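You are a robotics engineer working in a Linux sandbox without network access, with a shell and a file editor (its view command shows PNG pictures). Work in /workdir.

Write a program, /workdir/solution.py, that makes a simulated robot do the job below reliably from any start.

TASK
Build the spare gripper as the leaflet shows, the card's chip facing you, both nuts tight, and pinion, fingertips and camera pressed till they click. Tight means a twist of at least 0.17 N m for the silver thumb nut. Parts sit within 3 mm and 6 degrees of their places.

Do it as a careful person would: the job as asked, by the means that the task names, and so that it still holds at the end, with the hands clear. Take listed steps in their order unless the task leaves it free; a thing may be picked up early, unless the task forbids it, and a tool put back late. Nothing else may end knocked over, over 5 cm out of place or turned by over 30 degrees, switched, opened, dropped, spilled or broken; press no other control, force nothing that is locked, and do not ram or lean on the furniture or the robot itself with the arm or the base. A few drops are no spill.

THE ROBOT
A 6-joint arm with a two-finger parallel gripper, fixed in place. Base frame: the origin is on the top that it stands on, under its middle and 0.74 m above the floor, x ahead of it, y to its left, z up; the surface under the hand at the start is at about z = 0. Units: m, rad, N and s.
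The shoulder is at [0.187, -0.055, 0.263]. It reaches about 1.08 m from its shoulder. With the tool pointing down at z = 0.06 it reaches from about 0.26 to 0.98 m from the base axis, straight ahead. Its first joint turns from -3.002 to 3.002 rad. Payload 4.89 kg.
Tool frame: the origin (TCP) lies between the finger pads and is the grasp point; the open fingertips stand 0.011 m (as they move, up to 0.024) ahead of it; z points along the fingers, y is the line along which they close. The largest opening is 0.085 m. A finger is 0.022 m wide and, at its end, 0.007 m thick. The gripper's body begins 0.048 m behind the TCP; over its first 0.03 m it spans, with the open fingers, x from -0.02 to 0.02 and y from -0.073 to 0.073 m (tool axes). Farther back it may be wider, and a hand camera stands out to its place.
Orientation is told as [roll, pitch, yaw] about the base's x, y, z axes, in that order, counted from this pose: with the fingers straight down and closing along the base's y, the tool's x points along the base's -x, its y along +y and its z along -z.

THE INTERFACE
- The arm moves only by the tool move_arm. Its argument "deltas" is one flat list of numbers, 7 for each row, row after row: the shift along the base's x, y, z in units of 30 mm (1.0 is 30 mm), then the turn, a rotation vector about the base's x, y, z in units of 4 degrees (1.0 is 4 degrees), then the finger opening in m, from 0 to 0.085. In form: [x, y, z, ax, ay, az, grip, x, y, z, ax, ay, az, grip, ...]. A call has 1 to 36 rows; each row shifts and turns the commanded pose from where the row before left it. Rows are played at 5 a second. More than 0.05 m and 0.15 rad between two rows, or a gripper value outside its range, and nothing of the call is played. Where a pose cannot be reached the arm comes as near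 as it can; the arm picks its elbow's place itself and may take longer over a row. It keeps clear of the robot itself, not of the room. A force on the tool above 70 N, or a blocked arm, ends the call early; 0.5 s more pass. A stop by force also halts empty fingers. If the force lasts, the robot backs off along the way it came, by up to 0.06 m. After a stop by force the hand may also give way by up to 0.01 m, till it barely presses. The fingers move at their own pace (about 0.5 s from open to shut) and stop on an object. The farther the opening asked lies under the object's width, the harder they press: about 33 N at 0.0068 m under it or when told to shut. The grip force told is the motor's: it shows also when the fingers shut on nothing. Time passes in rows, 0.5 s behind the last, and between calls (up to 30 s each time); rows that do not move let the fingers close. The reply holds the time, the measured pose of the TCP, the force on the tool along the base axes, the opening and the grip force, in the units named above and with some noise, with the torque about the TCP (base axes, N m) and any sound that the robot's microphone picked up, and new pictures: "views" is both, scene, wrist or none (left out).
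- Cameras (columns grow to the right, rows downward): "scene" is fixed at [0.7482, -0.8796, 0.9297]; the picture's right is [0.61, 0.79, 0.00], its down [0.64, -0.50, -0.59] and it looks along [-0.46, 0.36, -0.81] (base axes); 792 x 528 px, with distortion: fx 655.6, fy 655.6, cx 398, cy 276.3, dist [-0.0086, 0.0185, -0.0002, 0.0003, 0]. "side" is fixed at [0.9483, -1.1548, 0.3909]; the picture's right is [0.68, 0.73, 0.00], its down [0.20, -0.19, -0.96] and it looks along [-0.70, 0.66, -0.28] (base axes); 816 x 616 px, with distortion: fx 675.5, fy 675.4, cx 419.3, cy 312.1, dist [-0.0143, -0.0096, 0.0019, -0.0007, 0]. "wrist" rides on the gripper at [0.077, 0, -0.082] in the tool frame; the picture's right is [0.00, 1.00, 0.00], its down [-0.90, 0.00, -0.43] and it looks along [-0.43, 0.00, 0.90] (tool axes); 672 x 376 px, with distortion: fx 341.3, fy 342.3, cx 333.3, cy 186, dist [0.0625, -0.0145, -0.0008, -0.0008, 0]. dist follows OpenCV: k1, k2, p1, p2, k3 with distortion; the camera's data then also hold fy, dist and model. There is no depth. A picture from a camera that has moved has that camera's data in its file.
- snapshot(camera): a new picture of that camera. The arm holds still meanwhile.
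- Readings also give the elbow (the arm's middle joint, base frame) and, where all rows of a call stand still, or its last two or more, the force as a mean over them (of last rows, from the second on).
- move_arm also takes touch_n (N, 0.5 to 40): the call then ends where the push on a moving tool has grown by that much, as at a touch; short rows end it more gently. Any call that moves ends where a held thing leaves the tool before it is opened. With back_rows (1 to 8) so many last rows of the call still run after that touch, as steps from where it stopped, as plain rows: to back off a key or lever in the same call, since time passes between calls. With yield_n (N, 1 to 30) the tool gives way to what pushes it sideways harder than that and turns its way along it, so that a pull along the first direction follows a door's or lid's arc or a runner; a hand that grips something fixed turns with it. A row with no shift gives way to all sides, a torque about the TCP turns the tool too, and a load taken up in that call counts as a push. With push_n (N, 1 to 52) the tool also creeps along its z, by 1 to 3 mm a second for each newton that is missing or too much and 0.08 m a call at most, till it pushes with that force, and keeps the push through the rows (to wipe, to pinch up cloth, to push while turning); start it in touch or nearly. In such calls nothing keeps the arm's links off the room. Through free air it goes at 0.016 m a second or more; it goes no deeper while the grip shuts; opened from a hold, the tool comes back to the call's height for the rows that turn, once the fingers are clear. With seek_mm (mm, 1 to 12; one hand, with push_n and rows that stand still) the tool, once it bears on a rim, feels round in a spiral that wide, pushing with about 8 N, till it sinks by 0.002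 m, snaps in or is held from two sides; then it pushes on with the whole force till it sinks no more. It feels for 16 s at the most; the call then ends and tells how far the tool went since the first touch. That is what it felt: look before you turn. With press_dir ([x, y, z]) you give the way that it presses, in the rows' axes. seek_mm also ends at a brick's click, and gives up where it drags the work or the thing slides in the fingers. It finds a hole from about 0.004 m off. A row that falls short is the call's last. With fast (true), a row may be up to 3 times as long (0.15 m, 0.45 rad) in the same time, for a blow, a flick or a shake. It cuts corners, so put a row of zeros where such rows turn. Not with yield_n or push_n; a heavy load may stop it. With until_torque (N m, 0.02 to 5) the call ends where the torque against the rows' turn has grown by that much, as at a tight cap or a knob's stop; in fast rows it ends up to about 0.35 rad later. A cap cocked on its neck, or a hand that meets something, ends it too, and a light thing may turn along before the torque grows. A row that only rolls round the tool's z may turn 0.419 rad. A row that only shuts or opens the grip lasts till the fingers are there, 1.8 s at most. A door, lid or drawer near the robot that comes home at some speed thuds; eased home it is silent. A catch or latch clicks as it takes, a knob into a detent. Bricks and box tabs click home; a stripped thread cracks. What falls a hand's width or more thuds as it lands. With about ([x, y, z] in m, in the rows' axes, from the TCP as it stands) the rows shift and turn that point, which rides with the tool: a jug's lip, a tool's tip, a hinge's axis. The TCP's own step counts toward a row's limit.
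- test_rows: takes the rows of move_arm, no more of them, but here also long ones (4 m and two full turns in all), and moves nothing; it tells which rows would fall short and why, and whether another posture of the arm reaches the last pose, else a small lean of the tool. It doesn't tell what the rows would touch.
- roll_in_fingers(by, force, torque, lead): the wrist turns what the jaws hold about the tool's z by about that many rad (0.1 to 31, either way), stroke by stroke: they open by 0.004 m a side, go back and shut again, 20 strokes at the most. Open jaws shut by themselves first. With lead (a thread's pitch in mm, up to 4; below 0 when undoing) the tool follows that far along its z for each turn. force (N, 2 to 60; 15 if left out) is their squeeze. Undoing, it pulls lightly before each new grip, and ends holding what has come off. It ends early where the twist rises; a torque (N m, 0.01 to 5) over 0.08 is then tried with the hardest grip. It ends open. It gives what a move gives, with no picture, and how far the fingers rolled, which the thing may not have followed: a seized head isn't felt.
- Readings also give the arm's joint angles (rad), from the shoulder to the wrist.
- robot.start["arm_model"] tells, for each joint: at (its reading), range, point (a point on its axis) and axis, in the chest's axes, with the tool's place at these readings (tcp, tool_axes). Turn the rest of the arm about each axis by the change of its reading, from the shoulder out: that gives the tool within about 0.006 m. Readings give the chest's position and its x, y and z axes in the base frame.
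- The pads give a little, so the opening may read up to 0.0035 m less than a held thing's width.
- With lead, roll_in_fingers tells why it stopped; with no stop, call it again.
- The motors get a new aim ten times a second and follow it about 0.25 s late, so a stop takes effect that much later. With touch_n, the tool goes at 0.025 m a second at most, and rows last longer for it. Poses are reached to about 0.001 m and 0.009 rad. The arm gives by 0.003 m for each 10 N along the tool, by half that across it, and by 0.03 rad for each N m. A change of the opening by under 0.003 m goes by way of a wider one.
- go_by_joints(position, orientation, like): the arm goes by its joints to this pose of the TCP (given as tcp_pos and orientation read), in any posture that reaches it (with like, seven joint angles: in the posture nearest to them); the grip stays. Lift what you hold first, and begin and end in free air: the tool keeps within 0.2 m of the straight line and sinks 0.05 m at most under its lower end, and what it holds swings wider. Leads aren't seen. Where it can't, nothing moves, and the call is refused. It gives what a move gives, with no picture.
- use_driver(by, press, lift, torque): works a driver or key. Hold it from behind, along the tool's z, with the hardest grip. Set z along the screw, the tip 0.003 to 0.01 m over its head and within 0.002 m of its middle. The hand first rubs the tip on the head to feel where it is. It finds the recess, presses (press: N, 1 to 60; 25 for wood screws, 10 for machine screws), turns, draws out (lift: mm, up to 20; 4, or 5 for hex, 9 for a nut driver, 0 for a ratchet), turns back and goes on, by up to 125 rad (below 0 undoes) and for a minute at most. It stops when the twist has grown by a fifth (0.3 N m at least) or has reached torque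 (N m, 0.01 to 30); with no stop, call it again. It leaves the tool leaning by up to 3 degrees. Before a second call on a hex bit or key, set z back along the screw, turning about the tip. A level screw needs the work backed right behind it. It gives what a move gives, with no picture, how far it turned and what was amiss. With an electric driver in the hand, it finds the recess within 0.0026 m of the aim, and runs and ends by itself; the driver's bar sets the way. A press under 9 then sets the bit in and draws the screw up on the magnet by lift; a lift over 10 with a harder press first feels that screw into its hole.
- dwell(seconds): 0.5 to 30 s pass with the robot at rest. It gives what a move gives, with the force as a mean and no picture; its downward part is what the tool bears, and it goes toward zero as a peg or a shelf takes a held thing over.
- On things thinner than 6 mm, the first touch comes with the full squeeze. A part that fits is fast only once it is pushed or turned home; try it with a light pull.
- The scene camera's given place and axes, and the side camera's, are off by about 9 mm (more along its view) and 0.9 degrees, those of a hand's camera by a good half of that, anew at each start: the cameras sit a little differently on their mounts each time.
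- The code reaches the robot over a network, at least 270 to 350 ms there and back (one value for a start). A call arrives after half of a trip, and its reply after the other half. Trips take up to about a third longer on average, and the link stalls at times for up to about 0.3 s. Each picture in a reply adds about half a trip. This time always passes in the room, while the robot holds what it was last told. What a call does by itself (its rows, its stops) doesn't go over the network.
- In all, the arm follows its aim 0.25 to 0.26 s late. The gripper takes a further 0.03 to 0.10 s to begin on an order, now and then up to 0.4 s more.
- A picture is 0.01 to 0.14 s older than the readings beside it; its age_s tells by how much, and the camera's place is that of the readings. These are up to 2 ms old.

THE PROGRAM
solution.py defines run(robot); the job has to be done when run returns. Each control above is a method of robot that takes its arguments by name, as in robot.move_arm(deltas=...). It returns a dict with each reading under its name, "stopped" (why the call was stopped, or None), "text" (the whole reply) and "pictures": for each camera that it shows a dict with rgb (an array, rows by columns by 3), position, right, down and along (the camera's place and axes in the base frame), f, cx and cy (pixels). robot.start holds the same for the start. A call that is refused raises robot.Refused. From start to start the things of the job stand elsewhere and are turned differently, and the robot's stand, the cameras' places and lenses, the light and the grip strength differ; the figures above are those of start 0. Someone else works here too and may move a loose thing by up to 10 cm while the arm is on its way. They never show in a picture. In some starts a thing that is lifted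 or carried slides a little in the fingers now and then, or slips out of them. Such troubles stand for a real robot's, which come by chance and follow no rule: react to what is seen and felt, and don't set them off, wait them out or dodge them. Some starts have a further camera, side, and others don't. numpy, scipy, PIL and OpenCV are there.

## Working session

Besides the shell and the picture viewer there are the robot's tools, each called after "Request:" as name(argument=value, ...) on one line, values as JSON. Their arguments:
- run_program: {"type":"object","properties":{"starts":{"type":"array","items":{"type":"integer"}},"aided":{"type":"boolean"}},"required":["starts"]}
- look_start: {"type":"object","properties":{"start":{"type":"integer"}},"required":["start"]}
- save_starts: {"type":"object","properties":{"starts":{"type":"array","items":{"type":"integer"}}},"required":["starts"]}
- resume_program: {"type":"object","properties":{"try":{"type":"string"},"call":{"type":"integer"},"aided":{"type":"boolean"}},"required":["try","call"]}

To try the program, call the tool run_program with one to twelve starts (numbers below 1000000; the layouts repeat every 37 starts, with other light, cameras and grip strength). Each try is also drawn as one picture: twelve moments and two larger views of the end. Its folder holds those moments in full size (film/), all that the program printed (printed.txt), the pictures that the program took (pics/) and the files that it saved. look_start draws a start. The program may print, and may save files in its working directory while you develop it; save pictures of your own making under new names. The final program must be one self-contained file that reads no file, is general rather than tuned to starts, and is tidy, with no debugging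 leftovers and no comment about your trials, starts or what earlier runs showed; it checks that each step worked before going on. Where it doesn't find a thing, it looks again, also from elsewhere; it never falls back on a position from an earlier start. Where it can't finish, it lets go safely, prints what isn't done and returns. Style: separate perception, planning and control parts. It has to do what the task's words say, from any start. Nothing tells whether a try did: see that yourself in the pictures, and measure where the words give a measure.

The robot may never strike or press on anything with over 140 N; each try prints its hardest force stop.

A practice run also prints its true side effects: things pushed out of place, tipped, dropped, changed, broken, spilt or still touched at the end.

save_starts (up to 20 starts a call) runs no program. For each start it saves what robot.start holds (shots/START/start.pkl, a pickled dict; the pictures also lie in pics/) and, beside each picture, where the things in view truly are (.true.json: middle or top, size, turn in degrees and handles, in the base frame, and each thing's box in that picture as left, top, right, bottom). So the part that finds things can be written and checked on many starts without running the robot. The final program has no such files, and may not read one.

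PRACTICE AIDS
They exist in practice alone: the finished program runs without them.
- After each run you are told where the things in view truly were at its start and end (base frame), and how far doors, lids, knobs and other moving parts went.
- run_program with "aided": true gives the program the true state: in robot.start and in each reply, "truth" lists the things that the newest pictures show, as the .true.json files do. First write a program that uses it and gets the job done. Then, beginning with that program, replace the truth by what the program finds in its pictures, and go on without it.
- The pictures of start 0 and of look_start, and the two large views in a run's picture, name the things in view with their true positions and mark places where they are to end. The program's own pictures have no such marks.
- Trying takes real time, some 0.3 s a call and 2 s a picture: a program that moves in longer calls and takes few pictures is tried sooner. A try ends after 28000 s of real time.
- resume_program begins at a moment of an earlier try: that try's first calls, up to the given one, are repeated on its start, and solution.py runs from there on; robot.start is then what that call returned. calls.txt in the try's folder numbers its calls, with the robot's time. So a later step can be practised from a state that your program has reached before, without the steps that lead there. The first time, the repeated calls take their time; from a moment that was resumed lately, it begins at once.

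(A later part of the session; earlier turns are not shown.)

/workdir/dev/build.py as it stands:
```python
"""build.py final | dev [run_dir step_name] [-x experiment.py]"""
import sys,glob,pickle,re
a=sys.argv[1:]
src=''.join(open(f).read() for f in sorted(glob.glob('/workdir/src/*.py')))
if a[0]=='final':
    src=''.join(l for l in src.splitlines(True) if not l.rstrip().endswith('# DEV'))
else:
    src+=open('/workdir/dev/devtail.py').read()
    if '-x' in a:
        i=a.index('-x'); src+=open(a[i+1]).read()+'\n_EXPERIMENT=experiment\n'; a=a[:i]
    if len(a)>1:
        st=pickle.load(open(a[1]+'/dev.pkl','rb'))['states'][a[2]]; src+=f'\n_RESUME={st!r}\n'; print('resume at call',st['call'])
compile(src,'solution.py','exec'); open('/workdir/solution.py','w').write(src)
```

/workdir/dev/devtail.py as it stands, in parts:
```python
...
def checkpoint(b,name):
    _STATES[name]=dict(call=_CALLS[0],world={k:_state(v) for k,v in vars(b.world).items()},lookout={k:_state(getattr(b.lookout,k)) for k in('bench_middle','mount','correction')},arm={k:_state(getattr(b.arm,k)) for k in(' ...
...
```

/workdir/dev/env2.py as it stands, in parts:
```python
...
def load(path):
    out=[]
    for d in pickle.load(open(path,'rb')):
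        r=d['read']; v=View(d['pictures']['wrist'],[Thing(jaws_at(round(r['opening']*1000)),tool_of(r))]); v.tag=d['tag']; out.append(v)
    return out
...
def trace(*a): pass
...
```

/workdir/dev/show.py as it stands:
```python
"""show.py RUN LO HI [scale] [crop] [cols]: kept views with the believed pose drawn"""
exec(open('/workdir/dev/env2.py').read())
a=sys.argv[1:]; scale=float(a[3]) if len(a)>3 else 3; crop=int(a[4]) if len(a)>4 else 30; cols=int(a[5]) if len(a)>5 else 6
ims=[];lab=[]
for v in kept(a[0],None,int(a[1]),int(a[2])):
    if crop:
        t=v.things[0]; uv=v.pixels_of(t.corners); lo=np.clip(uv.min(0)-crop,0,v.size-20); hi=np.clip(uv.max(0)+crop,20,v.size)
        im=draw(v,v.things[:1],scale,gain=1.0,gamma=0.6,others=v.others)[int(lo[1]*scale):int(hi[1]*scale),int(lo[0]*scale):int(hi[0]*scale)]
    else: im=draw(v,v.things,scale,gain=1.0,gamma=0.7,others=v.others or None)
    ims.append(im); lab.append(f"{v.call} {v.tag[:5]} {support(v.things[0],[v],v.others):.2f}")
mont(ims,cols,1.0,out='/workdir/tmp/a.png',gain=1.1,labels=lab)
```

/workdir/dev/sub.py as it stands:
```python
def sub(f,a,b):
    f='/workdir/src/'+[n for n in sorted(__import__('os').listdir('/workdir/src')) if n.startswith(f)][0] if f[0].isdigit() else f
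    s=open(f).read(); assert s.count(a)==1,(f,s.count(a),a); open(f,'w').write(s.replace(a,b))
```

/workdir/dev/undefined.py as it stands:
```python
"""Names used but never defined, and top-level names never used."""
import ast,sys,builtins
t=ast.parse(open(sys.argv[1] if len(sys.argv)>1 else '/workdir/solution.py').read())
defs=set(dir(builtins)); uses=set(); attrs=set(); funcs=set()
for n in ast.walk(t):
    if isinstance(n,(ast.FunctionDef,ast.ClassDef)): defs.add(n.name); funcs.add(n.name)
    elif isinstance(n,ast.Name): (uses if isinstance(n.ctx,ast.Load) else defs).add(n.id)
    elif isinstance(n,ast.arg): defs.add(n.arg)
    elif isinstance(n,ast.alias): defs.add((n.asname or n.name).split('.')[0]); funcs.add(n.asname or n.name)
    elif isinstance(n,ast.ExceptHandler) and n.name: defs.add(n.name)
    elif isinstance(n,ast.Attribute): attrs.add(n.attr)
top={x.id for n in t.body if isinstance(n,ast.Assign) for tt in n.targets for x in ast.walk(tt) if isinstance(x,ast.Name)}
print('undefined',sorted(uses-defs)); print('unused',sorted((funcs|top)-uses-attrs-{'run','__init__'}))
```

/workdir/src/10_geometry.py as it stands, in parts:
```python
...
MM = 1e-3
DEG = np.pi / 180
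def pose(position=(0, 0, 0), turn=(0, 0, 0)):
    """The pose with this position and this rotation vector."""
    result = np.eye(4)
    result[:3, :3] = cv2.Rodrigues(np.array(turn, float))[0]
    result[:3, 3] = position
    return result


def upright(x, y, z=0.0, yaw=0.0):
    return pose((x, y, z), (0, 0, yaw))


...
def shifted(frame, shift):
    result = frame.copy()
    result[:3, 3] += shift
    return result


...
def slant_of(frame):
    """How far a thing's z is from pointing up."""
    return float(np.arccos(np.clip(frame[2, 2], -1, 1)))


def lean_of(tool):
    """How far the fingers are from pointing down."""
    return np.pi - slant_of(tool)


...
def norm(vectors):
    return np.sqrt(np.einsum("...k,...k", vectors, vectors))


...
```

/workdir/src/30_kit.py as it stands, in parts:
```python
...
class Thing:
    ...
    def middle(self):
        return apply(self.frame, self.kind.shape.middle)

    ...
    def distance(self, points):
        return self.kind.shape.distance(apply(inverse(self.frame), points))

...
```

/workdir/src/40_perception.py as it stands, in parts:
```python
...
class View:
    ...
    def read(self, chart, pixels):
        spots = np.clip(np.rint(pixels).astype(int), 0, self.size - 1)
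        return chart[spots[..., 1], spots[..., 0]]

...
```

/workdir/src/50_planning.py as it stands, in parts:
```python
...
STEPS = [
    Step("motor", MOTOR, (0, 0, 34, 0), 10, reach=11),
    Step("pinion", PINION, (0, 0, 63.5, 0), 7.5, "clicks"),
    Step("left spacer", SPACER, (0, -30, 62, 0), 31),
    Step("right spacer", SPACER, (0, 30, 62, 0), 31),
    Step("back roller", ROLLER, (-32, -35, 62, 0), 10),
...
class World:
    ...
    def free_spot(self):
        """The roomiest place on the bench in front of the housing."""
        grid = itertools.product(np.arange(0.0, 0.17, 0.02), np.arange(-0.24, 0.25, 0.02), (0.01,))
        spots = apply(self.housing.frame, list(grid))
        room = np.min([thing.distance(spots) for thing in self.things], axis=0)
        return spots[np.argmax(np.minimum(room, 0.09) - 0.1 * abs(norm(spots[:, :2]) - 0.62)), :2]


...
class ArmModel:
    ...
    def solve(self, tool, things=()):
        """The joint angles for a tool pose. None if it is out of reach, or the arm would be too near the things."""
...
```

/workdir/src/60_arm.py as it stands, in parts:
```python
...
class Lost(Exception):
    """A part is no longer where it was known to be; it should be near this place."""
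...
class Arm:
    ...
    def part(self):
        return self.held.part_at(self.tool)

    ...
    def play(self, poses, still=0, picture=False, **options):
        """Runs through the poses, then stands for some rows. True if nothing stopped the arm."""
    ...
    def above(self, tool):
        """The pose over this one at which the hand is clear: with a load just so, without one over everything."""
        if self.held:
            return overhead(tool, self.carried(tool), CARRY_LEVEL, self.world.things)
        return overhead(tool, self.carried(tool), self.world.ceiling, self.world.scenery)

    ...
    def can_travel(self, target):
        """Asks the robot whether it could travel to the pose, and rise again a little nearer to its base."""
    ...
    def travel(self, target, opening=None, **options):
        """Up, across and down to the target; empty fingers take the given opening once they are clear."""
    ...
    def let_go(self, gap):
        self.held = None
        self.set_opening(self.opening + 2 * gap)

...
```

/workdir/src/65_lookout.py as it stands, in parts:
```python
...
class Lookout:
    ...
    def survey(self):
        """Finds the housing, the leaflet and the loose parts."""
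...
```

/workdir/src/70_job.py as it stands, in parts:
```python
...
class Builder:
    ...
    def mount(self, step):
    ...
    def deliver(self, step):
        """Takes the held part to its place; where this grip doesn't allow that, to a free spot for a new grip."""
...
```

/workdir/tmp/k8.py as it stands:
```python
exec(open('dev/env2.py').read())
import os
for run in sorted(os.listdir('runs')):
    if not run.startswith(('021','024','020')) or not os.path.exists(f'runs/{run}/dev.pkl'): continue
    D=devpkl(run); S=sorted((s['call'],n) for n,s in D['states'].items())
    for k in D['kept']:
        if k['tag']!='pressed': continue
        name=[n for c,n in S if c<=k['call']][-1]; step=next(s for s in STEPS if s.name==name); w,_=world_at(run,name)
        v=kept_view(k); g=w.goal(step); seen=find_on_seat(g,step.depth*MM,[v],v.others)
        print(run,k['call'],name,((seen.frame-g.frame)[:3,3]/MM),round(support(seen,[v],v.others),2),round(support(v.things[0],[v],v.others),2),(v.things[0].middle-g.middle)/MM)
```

```bash
cd /workdir && export OMP_NUM_THREADS=1 OPENBLAS_NUM_THREADS=1 && sed -i "s/S=sorted((s\['call'\],n) for n,s in D\['states'\].items())/S=[(s['call'],n) for n,s in D['states'].items()]/; s/('021','024','020')/('024',)/" tmp/k8.py && timeout 500 python3 tmp/k8.py
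cat > dev/ex_drop.py <<'E'
_GROUPS=[['motor','pinion','bracket','card','camera'],['left rack','right rack','left finger','right finger','left fingertip','right fingertip'],['left spacer','right spacer','back roller','left end stop','cover','left nut','card']]
_NEEDS={'pinion':'motor','camera':'bracket','left finger':'left rack','right finger':'right rack','left fingertip':'left finger','right fingertip':'right finger','cover':'right spacer','left nut':'cover'}
_SPARED={'right spacer','right rack'}
def experiment(b):
    arm,w=b.arm,b.world; b.lookout.survey(); checkpoint(b,'motor')
    seed=int(abs(w.loose[0].middle[0])*1e5); rng=np.random.default_rng(seed)
    cover=[t for t in arm.robot.start['truth'] if 'cover' in t['name']][0]
    group=_GROUPS[_WHICH[round(cover['yaw'])]]; dropped=set(_SPARED); deliver=b.deliver
    def dropping(step):
        if step.name in dropped: return deliver(step)
        dropped.add(step.name)
        for _ in range(60):
            spot=np.array([rng.uniform(0.2,0.45),arm.aim[1,3]+rng.uniform(-0.12,0.12),0.03])
            if min(t.distance(spot[None])[0] for t in w.things)<0.04 or not 0.36<norm(spot[:2])<0.88: continue
            tool=upright(0,0,0,rng.uniform(-0.4,0.4))@arm.aim@pose(turn=(0,rng.choice([-1,1])*rng.uniform(30,60)*DEG,0))
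            tool=arm.above(shifted(tool,spot-tool[:3,3]))
            if lean_of(tool)<60*DEG and arm.model.solve(tool,w.things) is not None and arm.can_travel(tool): break
        else: return deliver(step)
        arm.travel(tool); place=arm.part.middle; trace('DROP',step.name,place/MM,slant_of(arm.part.frame)/DEG)
        arm.let_go(8*MM); arm.play([],still=5); raise Lost(place)
    b.deliver=dropping
    for step in STEPS:
        if step.name not in group or (step.name in _NEEDS and _NEEDS[step.name] not in w.done): continue
        try: b.mount(step)
        except (Trouble,Hindered) as e:
            trace('FAILED',step.name,e); print('FAILED',step.name,e); b.missing=None
            try:
                if arm.held: arm.travel(arm.above(shifted(arm.aim,np.r_[w.free_spot(),0]-arm.aim[:3,3]))); arm.let_go(8*MM)
            except (Lost,Hindered): arm.held=None
    print(w.done)
E
python3 - <<'E'
import json
W={}
for i,s in enumerate((21,25,27,28,30,31)):
    y=[t for t in json.load(open(f'/workdir/shots/{s}/pics/000_scene.true.json'))['things'] if 'cover' in t['name']][0]['yaw']; W[round(y)]=i%3
print(W)
open('/workdir/dev/ex_drop.py','a').write(f"_WHICH={W}\n")
E
python3 -c "
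import pickle;d=pickle.load(open('shots/21/start.pkl','rb'));print(d.keys())"; head -3 dev/ex_plan.py | tail -2; grep -n "truth" -r runs/022_start15/*.txt | head -3
```

```text
024_start15 53 bracket [-0.1  0.  -0.7] 0.86 0.84 [-2.7 -0.4  4. ]
024_start15 65 bracket [ 0.4 -0.3  0.4] 0.41 0.86 [-2.6  0.   4.1]
024_start15 79 bracket [-0.   0.3 -1.1] 0.88 0.88 [ 0.2 -0.4 -1.2]
{102: 0, 78: 1, 60: 2, 62: 0, 87: 1, 104: 2}
dict_keys(['stopped', 'text', 'time', 'tcp_pos', 'orientation', 'force', 'moment', 'opening', 'finger_force', 'joint angles', 'elbow', 'chest position', 'chest axes', 'pictures', 'arm_model'])
def experiment(b):
    arm,w=b.arm,b.world; tr=arm.robot.start['truth']
```

```bash
cd /workdir && python3 - <<'E'
exec(open('dev/sub.py').read())
sub('dev/ex_drop.py',"cover=[t for t in arm.robot.start['truth'] if","tr=arm.robot.start['truth']; tr=tr.get('things',tr) if isinstance(tr,dict) else tr\n    cover=[t for t in tr if")
sub('dev/ex_drop.py',"_WHICH[round(cover['yaw'])]","_WHICH[min(_WHICH,key=lambda k:abs(k-cover['yaw']))]")
E
python3 dev/build.py dev -x dev/ex_drop.py && python3 dev/undefined.py 2>&1 | tail -3
```

```text
undefined []
unused ['ANYHOW', '_SHOW', '__getattr__', '_b64']
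```

Request:
run_program(starts=[21,25,27,28,30,31], aided=true)

```text
start 21: the program ran to its end; ended at 804 s after 257 calls; force stops 0; side effects: none; picture: runs/025_start21/film.png
truly, at the start (base frame, m): gear motor middle [0.405, -0.591, 0.019], turned 66.0 degrees; teal cover plate middle [0.33, -0.63, 0.004], turned 102.0 degrees; blue spacer middle [0.394, -0.657, 0.006], turned 116.0 degrees; steel roller middle [0.228, -0.872, 0.005], turned 91.0 degrees; red end stop middle [0.429, -0.205, 0.007], turned 113.0 degrees; toothed rack middle [0.295, -0.791, 0.016], turned 91.0 degrees; orange finger middle [0.236, -0.357, 0.037], turned 111.0 degrees; blue spacer middle [0.37, -0.865, 0.006], turned 93.0 degrees; steel roller middle [0.385, -0.811, 0.005], turned 111.0 degrees; red end stop middle [0.309, -0.052, 0.007], turned 123.0 degrees; toothed rack middle [0.194, -0.687, 0.016], turned 112.0 degrees; orange finger middle [0.229, -0.265, 0.037], turned 79.0 degrees; green circuit card middle [0.129, -0.396, 0.031], turned 77.0 degrees; camera bracket middle [0.145, -0.323, 0.045], turned 77.0 degrees; brass pinion middle [0.457, -0.734, 0.005], turned 95.0 degrees; rubber fingertip middle [0.422, -0.454, 0.012], turned 72.0 degrees
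truly, at the end (base frame, m): gear motor middle [0.27, -0.49, 0.053], turned 79.0 degrees; teal cover plate middle [0.33, -0.63, 0.004], turned 102.0 degrees; blue spacer middle [0.394, -0.657, 0.006], turned 116.0 degrees; steel roller middle [0.228, -0.872, 0.005], turned 91.0 degrees; red end stop middle [0.429, -0.205, 0.007], turned 113.0 degrees; toothed rack middle [0.295, -0.791, 0.016], turned 91.0 degrees; orange finger middle [0.236, -0.357, 0.037], turned 111.0 degrees; blue spacer middle [0.37, -0.865, 0.006], turned 93.0 degrees; steel roller middle [0.385, -0.811, 0.005], turned 111.0 degrees; red end stop middle [0.309, -0.052, 0.007], turned 123.0 degrees; toothed rack middle [0.194, -0.687, 0.016], turned 112.0 degrees; orange finger middle [0.229, -0.265, 0.037], turned 79.0 degrees; green circuit card middle [0.275, -0.283, 0.002], turned 136.0 degrees; camera bracket middle [0.326, -0.49, 0.07], turned 90.0 degrees; brass pinion middle [0.27, -0.49, 0.068], turned -36.0 degrees; rubber fingertip middle [0.422, -0.454, 0.012], turned 72.0 degrees
s in detect(kind, views, self.world.things, zone, 2, kind.rests, least=0.4):
                 ~~~~~~^^^^^^^^^^^^^^^^^^^^^^^^^^^^^^^^^^^^^^^^^^^^^^^^^^^^^^^^^^^^^^^^
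  File "solution.py", line 826, in detect
    found.append(likeliest([thing for thing in left if overlap(thing, left[0])], views, known))
                 ~~~~~~~~~^^^^^^^^^^^^^^^^^^^^^^^^^^^^^^^^^^^^^^^^^^^^^^^^^^^^^^^^^^^^^^^^^^^^
  File "solution.py", line 717, in likeliest
    return max(guesses, key=lambda guess: sum((edge_marks(view, guess, others) - 0.4).sum() for view in views))
ValueError: max() iterable argument is empty

start 25: the program ran to its end; ended at 1321 s after 369 calls; force stops 4, the hardest at 95 N; side effects: none; picture: runs/025_start25/film.png
truly, at the start (base frame, m): gear motor middle [0.341, -0.61, 0.019], turned 79.0 degrees; teal cover plate middle [0.329, -0.729, 0.004], turned 78.0 degrees; blue spacer middle [0.458, -0.742, 0.006], turned 54.0 degrees; steel roller middle [0.259, -0.795, 0.005], turned 89.0 degrees; red end stop middle [0.473, -0.224, 0.007], turned 64.0 degrees; toothed rack middle [0.241, -0.685, 0.016], turned 78.0 degrees; orange finger middle [0.303, -0.376, 0.037], turned 101.0 degrees; blue spacer middle [0.447, -0.887, 0.006], turned 98.0 degrees; steel roller middle [0.329, -0.828, 0.005], turned 81.0 degrees; red end stop middle [0.372, -0.121, 0.007], turned 86.0 degrees; toothed rack middle [0.137, -0.73, 0.016], turned 107.0 degrees; orange finger middle [0.227, -0.242, 0.037], turned 62.0 degrees; green circuit card middle [0.146, -0.353, 0.031], turned 100.0 degrees; camera bracket middle [0.132, -0.279, 0.045], turned 100.0 degrees; brass pinion middle [0.427, -0.698, 0.005], turned 70.0 degrees; rubber fingertip middle [0.395, -0.36, 0.012], turned 57.0 degrees
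truly, at the end (base frame, m): gear motor middle [0.341, -0.61, 0.019], turned 79.0 degrees; teal cover plate middle [0.329, -0.729, 0.004], turned 78.0 degrees; blue spacer middle [0.458, -0.742, 0.006], turned 54.0 degrees; steel roller middle [0.259, -0.795, 0.005], turned 89.0 degrees; red end stop middle [0.473, -0.224, 0.007], turned 64.0 degrees; toothed rack middle [0.174, -0.382, 0.017], turned -90.0 degrees; orange finger middle [0.269, -0.554, 0.114], turned 90.0 degrees; blue spacer middle [0.447, -0.887, 0.006], turned 98.0 degrees; steel roller middle [0.329, -0.828, 0.005], turned 81.0 degrees; red end stop middle [0.372, -0.121, 0.007], turned 86.0 degrees; toothed rack middle [0.276, -0.502, 0.078], turned 90.0 degrees; orange finger middle [0.332, -0.409, 0.01], turned -132.0 degrees; green circuit card middle [0.144, -0.352, 0.031], turned 99.0 degrees; camera bracket middle [0.132, -0.279, 0.045], turned 99.0 degrees; brass pinion middle [0.427, -0.698, 0.005], turned 70.0 degrees; rubber fingertip middle [0.366, -0.427, 0.008], turned -62.0 degrees
FAILED right finger the finger was not found
FAILED left fingertip stopped in row 11: the force on the tool passed its limit at 82 N (the readings are from after the stop); the commanded pose is now the measured one
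['left rack', 'right rack', 'left finger']

start 27: the program ran to its end; ended at 1128 s after 317 calls; force stops 0; side effects: none; picture: runs/025_start27/film.png
truly, at the start (base frame, m): gear motor middle [0.378, -0.599, 0.019], turned 129.0 degrees; teal cover plate middle [0.344, -0.74, 0.004], turned 60.0 degrees; blue spacer middle [0.427, -0.653, 0.006], turned 122.0 degrees; steel roller middle [0.302, -0.865, 0.005], turned 113.0 degrees; red end stop middle [0.431, -0.215, 0.007], turned 96.0 degrees; toothed rack middle [0.252, -0.697, 0.016], turned 96.0 degrees; orange finger middle [0.244, -0.364, 0.037], turned 100.0 degrees; blue spacer middle [0.434, -0.774, 0.006], turned 70.0 degrees; steel roller middle [0.346, -0.921, 0.005], turned 82.0 degrees; red end stop middle [0.323, -0.106, 0.007], turned 99.0 degrees; toothed rack middle [0.137, -0.685, 0.016], turned 106.0 degrees; orange finger middle [0.274, -0.279, 0.037], turned 68.0 degrees; green circuit card middle [0.169, -0.383, 0.031], turned 85.0 degrees; camera bracket middle [0.174, -0.308, 0.045], turned 85.0 degrees; brass pinion middle [0.452, -0.734, 0.005], turned 69.0 degrees; rubber fingertip middle [0.306, -0.345, 0.012], turned 119.0 degrees
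truly, at the end (base frame, m): gear motor middle [0.378, -0.599, 0.019], turned 129.0 degrees; teal cover plate middle [0.271, -0.489, 0.078], turned 90.0 degrees; blue spacer middle [0.27, -0.46, 0.068], turned 107.0 degrees; steel roller middle [0.238, -0.525, 0.067], turned -87.0 degrees; red end stop middle [0.27, -0.577, 0.069], turned 30.0 degrees; toothed rack middle [0.25, -0.698, 0.016], turned 95.0 degrees; orange finger middle [0.244, -0.364, 0.037], turned 100.0 degrees; blue spacer middle [0.271, -0.52, 0.068], turned 54.0 degrees; steel roller middle [0.346, -0.921, 0.005], turned 82.0 degrees; red end stop middle [0.323, -0.106, 0.007], turned 99.0 degrees; toothed rack middle [0.137, -0.685, 0.016], turned 106.0 degrees; orange finger middle [0.274, -0.279, 0.037], turned 68.0 degrees; green circuit card middle [0.435, -0.475, 0.002], turned 116.0 degrees; camera bracket middle [0.175, -0.308, 0.045], turned 85.0 degrees; brass pinion middle [0.452, -0.734, 0.005], turned 69.0 degrees; rubber fingertip middle [0.306, -0.345, 0.012], turned 119.0 degrees
s in detect(kind, views, self.world.things, zone, 2, kind.rests, least=0.4):
                 ~~~~~~^^^^^^^^^^^^^^^^^^^^^^^^^^^^^^^^^^^^^^^^^^^^^^^^^^^^^^^^^^^^^^^^
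  File "solution.py", line 826, in detect
    found.append(likeliest([thing for thing in left if overlap(thing, left[0])], views, known))
                 ~~~~~~~~~^^^^^^^^^^^^^^^^^^^^^^^^^^^^^^^^^^^^^^^^^^^^^^^^^^^^^^^^^^^^^^^^^^^^
  File "solution.py", line 717, in likeliest
    return max(guesses, key=lambda guess: sum((edge_marks(view, guess, others) - 0.4).sum() for view in views))
ValueError: max() iterable argument is empty

start 28: the program ran to its end; ended at 949 s after 249 calls; force stops 0; side effects: none; picture: runs/025_start28/film.png
truly, at the start (base frame, m): gear motor middle [0.322, -0.618, 0.019], turned 114.0 degrees; teal cover plate middle [0.325, -0.713, 0.004], turned 62.0 degrees; blue spacer middle [0.419, -0.798, 0.006], turned 89.0 degrees; steel roller middle [0.319, -0.795, 0.005], turned 101.0 degrees; red end stop middle [0.442, -0.17, 0.007], turned 73.0 degrees; toothed rack middle [0.246, -0.735, 0.016], turned 90.0 degrees; orange finger middle [0.259, -0.355, 0.037], turned 81.0 degrees; blue spacer middle [0.376, -0.904, 0.006], turned 64.0 degrees; steel roller middle [0.274, -0.868, 0.005], turned 82.0 degrees; red end stop middle [0.311, -0.108, 0.007], turned 108.0 degrees; toothed rack middle [0.11, -0.66, 0.016], turned 93.0 degrees; orange finger middle [0.218, -0.38, 0.037], turned 81.0 degrees; green circuit card middle [0.166, -0.298, 0.031], turned 72.0 degrees; camera bracket middle [0.188, -0.226, 0.045], turned 72.0 degrees; brass pinion middle [0.427, -0.721, 0.005], turned 104.0 degrees; rubber fingertip middle [0.338, -0.373, 0.012], turned 118.0 degrees
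truly, at the end (base frame, m): gear motor middle [0.27, -0.49, 0.053], turned 106.0 degrees; teal cover plate middle [0.325, -0.713, 0.004], turned 62.0 degrees; blue spacer middle [0.419, -0.798, 0.006], turned 89.0 degrees; steel roller middle [0.319, -0.795, 0.005], turned 101.0 degrees; red end stop middle [0.442, -0.17, 0.007], turned 73.0 degrees; toothed rack middle [0.246, -0.736, 0.016], turned 91.0 degrees; orange finger middle [0.259, -0.355, 0.037], turned 81.0 degrees; blue spacer middle [0.376, -0.904, 0.006], turned 64.0 degrees; steel roller middle [0.274, -0.868, 0.005], turned 82.0 degrees; red end stop middle [0.311, -0.108, 0.007], turned 108.0 degrees; toothed rack middle [0.11, -0.66, 0.016], turned 93.0 degrees; orange finger middle [0.218, -0.38, 0.037], turned 81.0 degrees; green circuit card middle [0.443, -0.38, 0.002], turned 53.0 degrees; camera bracket middle [0.274, -0.253, 0.012], turned 73.0 degrees; brass pinion middle [0.27, -0.49, 0.068], turned 1.0 degrees; rubber fingertip middle [0.338, -0.373, 0.012], turned 118.0 degrees
FAILED bracket the bracket was not found
s in detect(kind, views, self.world.things, zone, 2, kind.rests, least=0.4):
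                 ~~~~~~^^^^^^^^^^^^^^^^^^^^^^^^^^^^^^^^^^^^^^^^^^^^^^^^^^^^^^^^^^^^^^^^
  File "solution.py", line 826, in detect
    found.append(likeliest([thing for thing in left if overlap(thing, left[0])], views, known))
                 ~~~~~~~~~^^^^^^^^^^^^^^^^^^^^^^^^^^^^^^^^^^^^^^^^^^^^^^^^^^^^^^^^^^^^^^^^^^^^
  File "solution.py", line 717, in likeliest
    return max(guesses, key=lambda guess: sum((edge_marks(view, guess, others) - 0.4).sum() for view in views))
ValueError: max() iterable argument is empty

start 30: the program ran to its end; ended at 1577 s after 465 calls; force stops 0; side effects: none; picture: runs/025_start30/film.png
truly, at the start (base frame, m): gear motor middle [0.405, -0.623, 0.019], turned 119.0 degrees; teal cover plate middle [0.341, -0.657, 0.004], turned 87.0 degrees; blue spacer middle [0.457, -0.738, 0.006], turned 99.0 degrees; steel roller middle [0.348, -0.815, 0.005], turned 129.0 degrees; red end stop middle [0.414, -0.179, 0.007], turned 110.0 degrees; toothed rack middle [0.248, -0.717, 0.016], turned 82.0 degrees; orange finger middle [0.347, -0.384, 0.037], turned 57.0 degrees; blue spacer middle [0.417, -0.76, 0.006], turned 51.0 degrees; steel roller middle [0.325, -0.765, 0.005], turned 113.0 degrees; red end stop middle [0.39, -0.08, 0.007], turned 58.0 degrees; toothed rack middle [0.1, -0.756, 0.016], turned 108.0 degrees; orange finger middle [0.313, -0.202, 0.037], turned 96.0 degrees; green circuit card middle [0.192, -0.299, 0.031], turned 87.0 degrees; camera bracket middle [0.195, -0.224, 0.045], turned 87.0 degrees; brass pinion middle [0.457, -0.632, 0.005], turned 117.0 degrees; rubber fingertip middle [0.317, -0.32, 0.012], turned 65.0 degrees
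truly, at the end (base frame, m): gear motor middle [0.405, -0.623, 0.019], turned 119.0 degrees; teal cover plate middle [0.341, -0.657, 0.004], turned 87.0 degrees; blue spacer middle [0.457, -0.738, 0.006], turned 99.0 degrees; steel roller middle [0.348, -0.815, 0.005], turned 129.0 degrees; red end stop middle [0.414, -0.179, 0.007], turned 110.0 degrees; toothed rack middle [0.264, -0.481, 0.078], turned -90.0 degrees; orange finger middle [0.271, -0.552, 0.114], turned 90.0 degrees; blue spacer middle [0.417, -0.76, 0.006], turned 51.0 degrees; steel roller middle [0.327, -0.765, 0.005], turned 113.0 degrees; red end stop middle [0.39, -0.08, 0.007], turned 58.0 degrees; toothed rack middle [0.276, -0.501, 0.078], turned 90.0 degrees; orange finger middle [0.269, -0.429, 0.114], turned -90.0 degrees; green circuit card middle [0.192, -0.299, 0.031], turned 87.0 degrees; camera bracket middle [0.195, -0.224, 0.045], turned 87.0 degrees; brass pinion middle [0.457, -0.632, 0.005], turned 117.0 degrees; rubber fingertip middle [0.271, -0.545, 0.149], turned 90.0 degrees
['left rack', 'right rack', 'left finger', 'right finger', 'left fingertip', 'right fingertip']

start 31: the program ran to its end; ended at 1128 s after 312 calls; force stops 0; side effects: none; picture: runs/025_start31/film.png
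truly, at the start (base frame, m): gear motor middle [0.422, -0.648, 0.019], turned 72.0 degrees; teal cover plate middle [0.331, -0.735, 0.004], turned 104.0 degrees; blue spacer middle [0.316, -0.863, 0.006], turned 81.0 degrees; steel roller middle [0.248, -0.831, 0.005], turned 63.0 degrees; red end stop middle [0.297, -0.164, 0.007], turned 80.0 degrees; toothed rack middle [0.253, -0.719, 0.016], turned 95.0 degrees; orange finger middle [0.242, -0.353, 0.037], turned 116.0 degrees; blue spacer middle [0.362, -0.844, 0.006], turned 67.0 degrees; steel roller middle [0.222, -0.913, 0.005], turned 127.0 degrees; red end stop middle [0.473, -0.155, 0.007], turned 110.0 degrees; toothed rack middle [0.155, -0.739, 0.016], turned 81.0 degrees; orange finger middle [0.261, -0.283, 0.037], turned 62.0 degrees; green circuit card middle [0.151, -0.409, 0.031], turned 90.0 degrees; camera bracket middle [0.15, -0.334, 0.045], turned 90.0 degrees; brass pinion middle [0.359, -0.603, 0.005], turned 101.0 degrees; rubber fingertip middle [0.397, -0.374, 0.012], turned 101.0 degrees
truly, at the end (base frame, m): gear motor middle [0.422, -0.648, 0.019], turned 72.0 degrees; teal cover plate middle [0.27, -0.49, 0.078], turned 90.0 degrees; blue spacer middle [0.27, -0.46, 0.068], turned 67.0 degrees; steel roller middle [0.418, -0.79, 0.008], turned -44.0 degrees; red end stop middle [0.297, -0.164, 0.007], turned 80.0 degrees; toothed rack middle [0.253, -0.719, 0.016], turned 95.0 degrees; orange finger middle [0.242, -0.353, 0.037], turned 116.0 degrees; blue spacer middle [0.27, -0.52, 0.068], turned 51.0 degrees; steel roller middle [0.238, -0.525, 0.067], turned 174.0 degrees; red end stop middle [0.27, -0.577, 0.069], turned 81.0 degrees; toothed rack middle [0.155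, -0.739, 0.016], turned 81.0 degrees; orange finger middle [0.261, -0.283, 0.037], turned 62.0 degrees; green circuit card middle [0.418, -0.463, 0.002], turned 106.0 degrees; camera bracket middle [0.151, -0.334, 0.045], turned 90.0 degrees; brass pinion middle [0.359, -0.603, 0.005], turned 101.0 degrees; rubber fingertip middle [0.397, -0.374, 0.012], turned 101.0 degrees
s in detect(kind, views, self.world.things, zone, 2, kind.rests, least=0.4):
                 ~~~~~~^^^^^^^^^^^^^^^^^^^^^^^^^^^^^^^^^^^^^^^^^^^^^^^^^^^^^^^^^^^^^^^^
  File "solution.py", line 826, in detect
    found.append(likeliest([thing for thing in left if overlap(thing, left[0])], views, known))
                 ~~~~~~~~~^^^^^^^^^^^^^^^^^^^^^^^^^^^^^^^^^^^^^^^^^^^^^^^^^^^^^^^^^^^^^^^^^^^^
  File "solution.py", line 717, in likeliest
    return max(guesses, key=lambda guess: sum((edge_marks(view, guess, others) - 0.4).sum() for view in views))
ValueError: max() iterable argument is empty
```

```bash
cd /workdir
cut -c1-200 runs/025_start25/trace.txt | grep -v "survey\|housing\| sight\|closed\|touch\|push \|since the first\|  seek\|slide" | sed -n 1,90p
```

```text
  32 left rack pick [241.2 -684.6 15.3] w 11.60 yaw -12.35 lean 0.00 1.10 0.47
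  42 DROP left rack [258.0 -661.2 80.0] 50.02
  44 LOST [258.0 -661.2 80.0]
  54   examine rack [231.7 -625.0 15.3] [0.00 0.00 1.0] [[[231.7 -624.8 15.3] [0.00 -0.00 1.0] 0.81]]
  55 left rack pick [231.7 -624.8 15.3] w 11.60 yaw -44.37 lean 0.00 1.10 0.49
  59 LOST [231.3 -624.7 15.3]
  70   examine rack [216.3 -650.8 15.3] [-0.00 -0.00 1.0] [[[216.3 -650.8 15.3] [0.00 0.00 1.0] 0.77]]
  71 left rack pick [136.6 -729.9 15.3] w 11.60 yaw -162.87 lean 0.00 1.10 0.47
  81   put goal [-0.00 -0.00 1.0] yaw -179.99 lean 0.00 0.44
  96   slid home 0.34 [0.30 -0.80 -0.10]
  98   placed [-0.21 0.53 0.08] 0.92 1 False
  99 right rack pick [216.3 -650.8 15.3] w 11.60 yaw -44.71 lean 0.00 1.10 0.49
 107   put goal [0.00 0.00 1.0] yaw -179.99 lean 0.00 0.44
 120   slid home -0.33 [0.23 0.19 0.13]
 122   placed [-0.19 0.79 -0.33] 0.87 1 False
 123 left finger pick [227.5 -242.2 36.3] w 19.50 yaw -117.93 lean 0.00 1.10 0.49
 131 DROP left finger [436.4 -171.8 68.8] 33.00
 133 LOST [436.4 -171.8 68.8]
 146   examine finger [451.6 -170.8 9.7] [-0.00 1.0 0.00] [[[451.4 -170.7 9.7] [-0.00 1.00 -0.00] 0.87]]
 147 left finger pick [303.5 -375.5 36.3] w 19.50 yaw -79.39 lean 0.00 1.10 0.44
 156   put goal [-0.00 -0.00 1.0] yaw -89.99 lean 0.11 0.50
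 168   slid home 0.17 [-0.30 0.50 -0.10]
 170   placed [-0.45 0.09 1.1] 0.74 1 False
 171 right finger pick [451.4 -170.7 9.7] w 7.60 yaw -142.60 lean 40.00 0.67 0.39
 179 DROP right finger [406.1 -275.1 62.0] 59.00
 181 LOST [406.1 -275.1 62.0]
 195   examine finger [387.0 -239.3 9.7] [-0.00 -1.0 -0.00] [[[387.2 -239.0 9.7] [-0.00 -1.0 -0.00] 0.81]]
 196 right finger pick [387.2 -239.0 9.7] w 7.60 yaw -95.64 lean 40.00 0.67 0.39
 204   put goal [0.00 0.00 1.0] yaw -179.99 lean 49.89 0.47
 212   SLID [-8.4 0.00 7.4] [-10.7 0.00 0.00] 0.84
 214   put goal [0.00 0.00 1.0] yaw -179.99 lean 39.21 0.47
 230   put BENCH [0.00 0.00 1.0] yaw -60.00 lean 39.21 0.50
 237 LOST [430.2 -569.7 42.3]
 250   examine finger [433.4 -573.2 36.3] [-0.00 -0.00 1.0] [[[433.3 -573.3 36.3] [-0.00 -0.00 1.0] 0.81]]
 251 right finger pick [433.3 -573.3 36.3] w 19.50 yaw 30.22 lean 0.00 1.10 0.44
 260   put goal [0.00 0.00 1.0] yaw -89.99 lean 0.17 0.50
 277   slid home -3.57 [1.7 12.2 3.4]
 279   placed [1.5 1.0 13.2] 0.46 1 False
 285   placed [0.95 2.3 16.7] 0.31 3 False
 327 FAILED right finger the finger was not found
 328 left fingertip pick [395.7 -359.5 11.6] w 15.70 yaw -33.45 lean 0.00 1.10 0.49
 336 DROP left fingertip [385.8 -425.1 50.6] 39.59
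 338 LOST [385.8 -425.1 50.6]
 351   examine fingertip [364.7 -428.6 7.9] [-1.0 -0.00 0.00] [[[364.4 -428.8 7.8] [-1.0 -0.00 -0.00] 0.76]]
 352 left fingertip pick [254.8 -379.5 11.6] w 21.90 yaw -93.01 lean 10.00 0.82 0.41
 360   put goal [0.00 0.00 1.0] yaw -89.99 lean 10.03 0.46
 361      > stopped in row 12: the force on the tool passed its limit at 95 N (the readings are from after the stop); the commanded pose is now the measured one
 361 HINDERED stopped in row 12: the force on the tool passed its limit at 95 N (the readings are from after the stop); the commanded pose is now the measured one [263.7 -405.0 138.3]
 361   SLID [-2.5 0.00 -2.7] [0.00 -18.7 0.00] 0.93
 362   put goal [0.00 0.00 1.0] yaw -89.99 lean 28.75 0.46
 363      > stopped in row 9: the force on the tool passed its limit at 79 N (the readings are from after the stop); the commanded pose is now the measured one
 363 HINDERED stopped in row 9: the force on the tool passed its limit at 79 N (the readings are from after the stop); the commanded pose is now the measured one [272.4 -408.2 138.4]
 363   SLID [-9.0 0.00 8.7] [0.00 -19.4 0.00] 0.98
 364   put goal [0.00 0.00 1.0] yaw -89.99 lean 48.15 0.46
 365      > stopped in row 12: the force on the tool passed its limit at 70 N (the readings are from after the stop); the commanded pose is now the measured one
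 365 HINDERED stopped in row 12: the force on the tool passed its limit at 70 N (the readings are from after the stop); the commanded pose is now the measured one [274.1 -414.5 150.0]
 366   put goal [0.00 0.00 1.0] yaw -89.99 lean 48.15 0.46
 367      > stopped in row 11: the force on the tool passed its limit at 82 N (the readings are from after the stop); the commanded pose is now the measured one
 367 HINDERED stopped in row 11: the force on the tool passed its limit at 82 N (the readings are from after the stop); the commanded pose is now the measured one [279.1 -424.7 159.0]
 367 FAILED left fingertip stopped in row 11: the force on the tool passed its limit at 82 N (the readings are from after the stop); the commanded pose is now the measured one
 369 real time 1135.81 cpu 278.15 rss 460
```

```bash
cd /workdir && export OMP_NUM_THREADS=1 OPENBLAS_NUM_THREADS=1 && awk '$1>=196 && $1<=290' runs/025_start25/trace.txt | cut -c1-200 ; python3 dev/show.py 025_start25 258 286 2 45 5
```

```text
 196 right finger pick [387.2 -239.0 9.7] w 7.60 yaw -95.64 lean 40.00 0.67 0.39
 198   sight [-0.29 -0.30 -0.00] 0.88
 199   sight [0.06 0.42 -0.00] 0.91
 201   sight [0.04 -0.71 0.00] 0.91
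 202   closed 7.90 [-0.16 -0.02 0.01]
 204   put goal [0.00 0.00 1.0] yaw -179.99 lean 49.89 0.47
 206   slide right [0.80] 0.80
 212   SLID [-8.4 0.00 7.4] [-10.7 0.00 0.00] 0.84
 214   put goal [0.00 0.00 1.0] yaw -179.99 lean 39.21 0.47
 215   slide right [6.7] 7.54
 222   touch 8.60 [-0.20 0.30 0.50] False
 223   push 8.39 [-0.10 -0.04 6.7] False
 224      > the tool went since the first touch: [0.001, -0.0014, -0.0025]
 224   seek 5.94 [-0.22 0.21 7.7] False None
 225   by sight 18.41 0.89 0.23
 230   put BENCH [0.00 0.00 1.0] yaw -60.00 lean 39.21 0.50
 237 LOST [430.2 -569.7 42.3]
 250   examine finger [433.4 -573.2 36.3] [-0.00 -0.00 1.0] [[[433.3 -573.3 36.3] [-0.00 -0.00 1.0] 0.81]]
 251 right finger pick [433.3 -573.3 36.3] w 19.50 yaw 30.22 lean 0.00 1.10 0.44
 254   sight [-0.50 0.18 0.00] 0.88
 255   sight [0.42 -0.09 0.00] 0.87
 257   sight [-0.28 0.10 0.00] 0.84
 258   closed 20.00 [-0.23 0.13 0.33]
 260   put goal [0.00 0.00 1.0] yaw -89.99 lean 0.17 0.50
 262   slide right [] 7.54
 269   touch 16.18 [0.90 0.00 0.60] False
 270   push 16.08 [-0.33 1.7 7.7] False
 271      > the tool went since the first touch: [-0.0019, -0.0009, -0.016] stopped in row 5: it sank and bears again, or is held from two sides; the commanded pose is now the measured one
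 271   seek -0.14 [-0.07 0.20 7.3] False stopped in row 5: it sank and bears again, or is held from two sides; the commanded pose is now the measured one
 277   slid home -3.57 [1.7 12.2 3.4]
 279   placed [1.5 1.0 13.2] 0.46 1 False
 285   placed [0.95 2.3 16.7] 0.31 3 False
```

View /workdir/tmp/a.png

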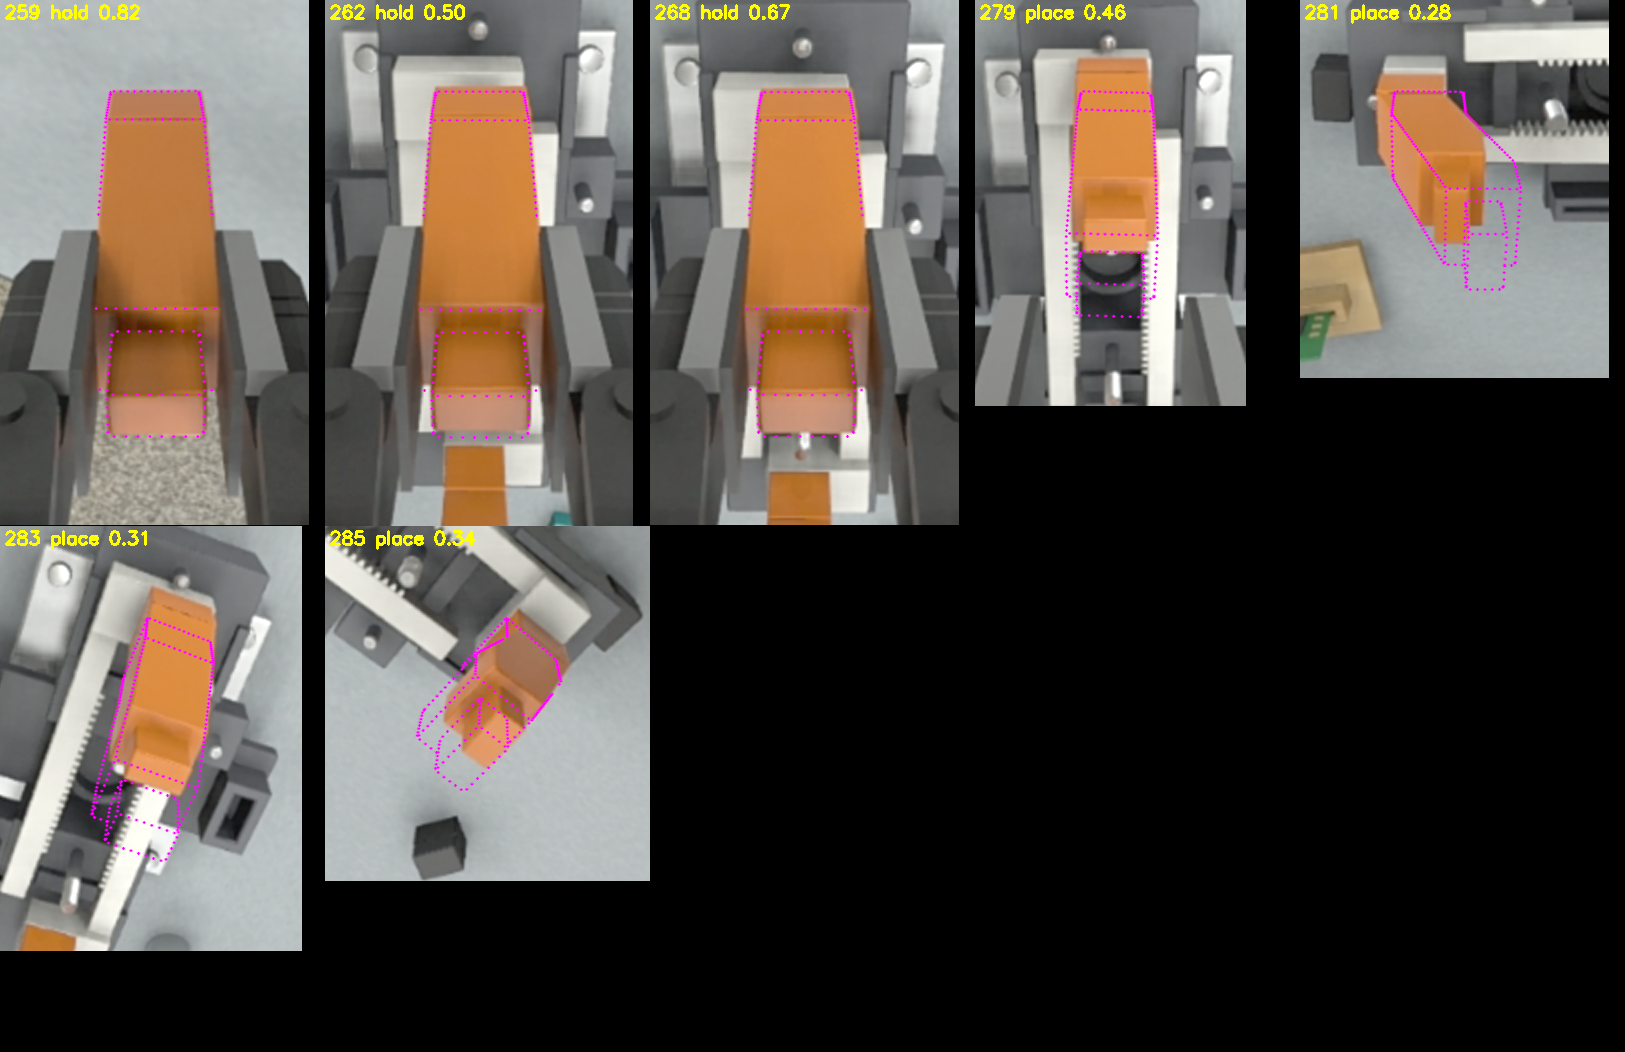

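```bash
cd /workdir && export OMP_NUM_THREADS=1 OPENBLAS_NUM_THREADS=1 && python3 dev/show.py 025_start25 199 229 1.5 45 5; for s in 21 28; do echo == $s; cut -c1-170 runs/025_start$s/trace.txt | grep -v "survey\|housing\| sight\|closed\|touch\|push \|since the first\|  seek\|slide\|File\|\^\|^    [a-z_]" ; done
```

```text
== 21
  32 motor pick [404.9 -591.3 18.1] w 24.60 yaw -74.99 lean 0.00 0.96 0.50
  40 DROP motor [261.3 -643.9 57.4] 32.14
  42 LOST [261.3 -643.9 57.4]
  55   examine motor [281.0 -685.8 12.1] [-1.0 0.00 -0.00] [[[281.0 -685.8 12.1] [-1.0 -0.00 0.00] 0.57]]
  56 motor pick [281.0 -685.8 12.1] w 24.60 yaw -67.79 lean 40.00 0.78 0.22
  65   put BENCH [-1.0 0.00 0.00] yaw -60.00 lean 39.99 0.50
  71 LOST [430.2 -550.2 18.1]
  84   examine motor [427.0 -552.0 12.1] [-1.0 -0.00 -0.00] [[[427.0 -552.4 12.1] [-1.00 0.00 0.00] 0.51]]
  85 motor pick [427.0 -552.4 12.1] w 24.60 yaw -59.73 lean 50.00 0.57 0.50
  95   put goal [-0.00 0.00 1.0] yaw -90.00 lean 39.98 0.25
 112   placed [0.28 -0.03 0.05] 0.80 1 False
 113 pinion pick [457.1 -733.8 4.4] w 23.50 yaw -75.01 lean 0.00 0.79 0.50
 122 DROP pinion [438.9 -706.7 44.9] 149.00
 124 LOST [438.9 -706.7 44.9]
 137   examine pinion [459.3 -728.6 4.4] [0.00 -0.00 1.0] [[[457.7 -729.4 4.4] [0.00 -0.00 1.0] 0.56]]
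 138 pinion pick [457.7 -729.4 4.4] w 23.50 yaw -60.00 lean 0.00 0.79 0.50
 147   put goal [0.00 0.00 -1.0] yaw -75.00 lean 0.17 0.45
 155      > heard: snap
 162   placed [-0.40 -0.13 -1.5] 0.58 1 True
 163 bracket pick [144.7 -323.1 44.3] w 17.00 yaw -102.88 lean 0.98 1.10 0.50
 173 DROP bracket [315.7 -343.4 71.0] 33.95
 175 LOST [315.7 -343.4 71.0]
 186   in holder bracket 0.09
 195   examine bracket [313.4 -346.8 12.2] [-1.00 -0.00 0.07] [[[313.2 -347.1 12.2] [-1.00 0.00 0.07] 0.67]]
 196 bracket pick [313.2 -347.1 12.2] w 17.00 yaw -124.87 lean 36.23 1.07 0.47
 203   SLID [-4.2 0.00 5.2] [0.00 6.7 0.00] 0.73
 204   put goal [-0.00 0.00 1.0] yaw -90.00 lean 56.70 0.50
 206   SLID [-0.18 0.00 -3.1] [0.00 -6.0 0.00] 0.90
 207   put goal [-0.00 0.00 1.0] yaw -90.00 lean 50.69 0.50
 223   placed [0.16 -0.06 0.72] 0.85 1 False
 224 card pick [127.1 -396.3 30.7] w 35.80 yaw -14.49 lean 3.99 0.96 0.46
 233 DROP card [285.6 -290.8 48.1] 55.35
 235 LOST [285.6 -290.8 48.1]
 253   in holder card 0.00
 257 Traceback (most recent call last):
ValueError: max() iterable argument is empty

 257 real time 796.60 cpu 153.07 rss 459
== 28
  32 motor pick [322.1 -617.9 18.2] w 24.60 yaw -75.17 lean 0.00 0.96 0.50
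  40 DROP motor [417.4 -635.0 55.9] 29.91
  42 LOST [417.4 -635.0 55.9]
  55   examine motor [410.5 -584.2 12.1] [-1.0 -0.00 0.00] [[[410.5 -584.0 12.1] [-1.0 -0.00 0.00] 0.61]]
  56 motor pick [410.5 -584.0 12.1] w 24.60 yaw -80.26 lean 30.00 0.79 0.50
  64   put BENCH [0.00 0.00 1.0] yaw -60.00 lean 59.98 0.50
  70 LOST [430.7 -450.3 24.1]
  81   examine motor [430.9 -451.6 18.1] [0.00 0.00 1.0] [[[431.8 -451.0 18.1] [-0.00 -0.00 1.0] 0.86]]
  82 motor pick [431.8 -451.0 18.1] w 24.60 yaw -60.06 lean 0.00 0.96 0.50
  91   put goal [-0.00 0.00 1.0] yaw -89.99 lean 0.06 0.50
 105   placed [0.20 0.00 -0.95] 0.76 1 False
 106 pinion pick [428.7 -721.3 4.4] w 23.50 yaw -74.96 lean 0.00 0.79 0.50
 114 DROP pinion [213.2 -718.5 48.2] 130.09
 116 LOST [213.2 -718.5 48.2]
 129   examine pinion [208.4 -808.0 4.4] [-0.00 0.00 1.0] [[[208.6 -807.6 4.4] [0.00 -0.00 1.0] 0.58]]
 130 pinion pick [208.6 -807.6 4.4] w 23.50 yaw -150.00 lean 0.00 0.79 0.48
 138   put goal [0.00 0.00 -1.0] yaw -74.99 lean 0.00 0.47
 147   placed [-1.0 -0.03 -0.45] 0.54 1 True
 148 bracket pick [188.9 -226.0 44.3] w 27.50 yaw -17.77 lean 10.30 0.80 0.48
 157 DROP bracket [298.5 -304.0 68.1] 32.16
 159 LOST [298.5 -304.0 68.1]
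 169   in holder bracket 0.17
 199   examine bracket [234.3 -394.7 36.3] [-0.00 -0.00 1.0] []
 219   examine bracket [2.4 -689.6 12.2] [-1.00 -0.00 0.07] []
 222   examine bracket [-110.2 -753.1 12.2] [-1.00 0.00 0.07] []
 222 FAILED bracket the bracket was not found
 223 card pick [167.6 -297.7 30.8] w 35.80 yaw -18.44 lean 3.89 0.96 0.47
 234 DROP card [426.4 -367.3 53.7] 34.63
 236 LOST [426.4 -367.3 53.7]
 246   in holder card 0.00
 249 Traceback (most recent call last):
ValueError: max() iterable argument is empty

 249 real time 927.37 cpu 280.58 rss 460
```

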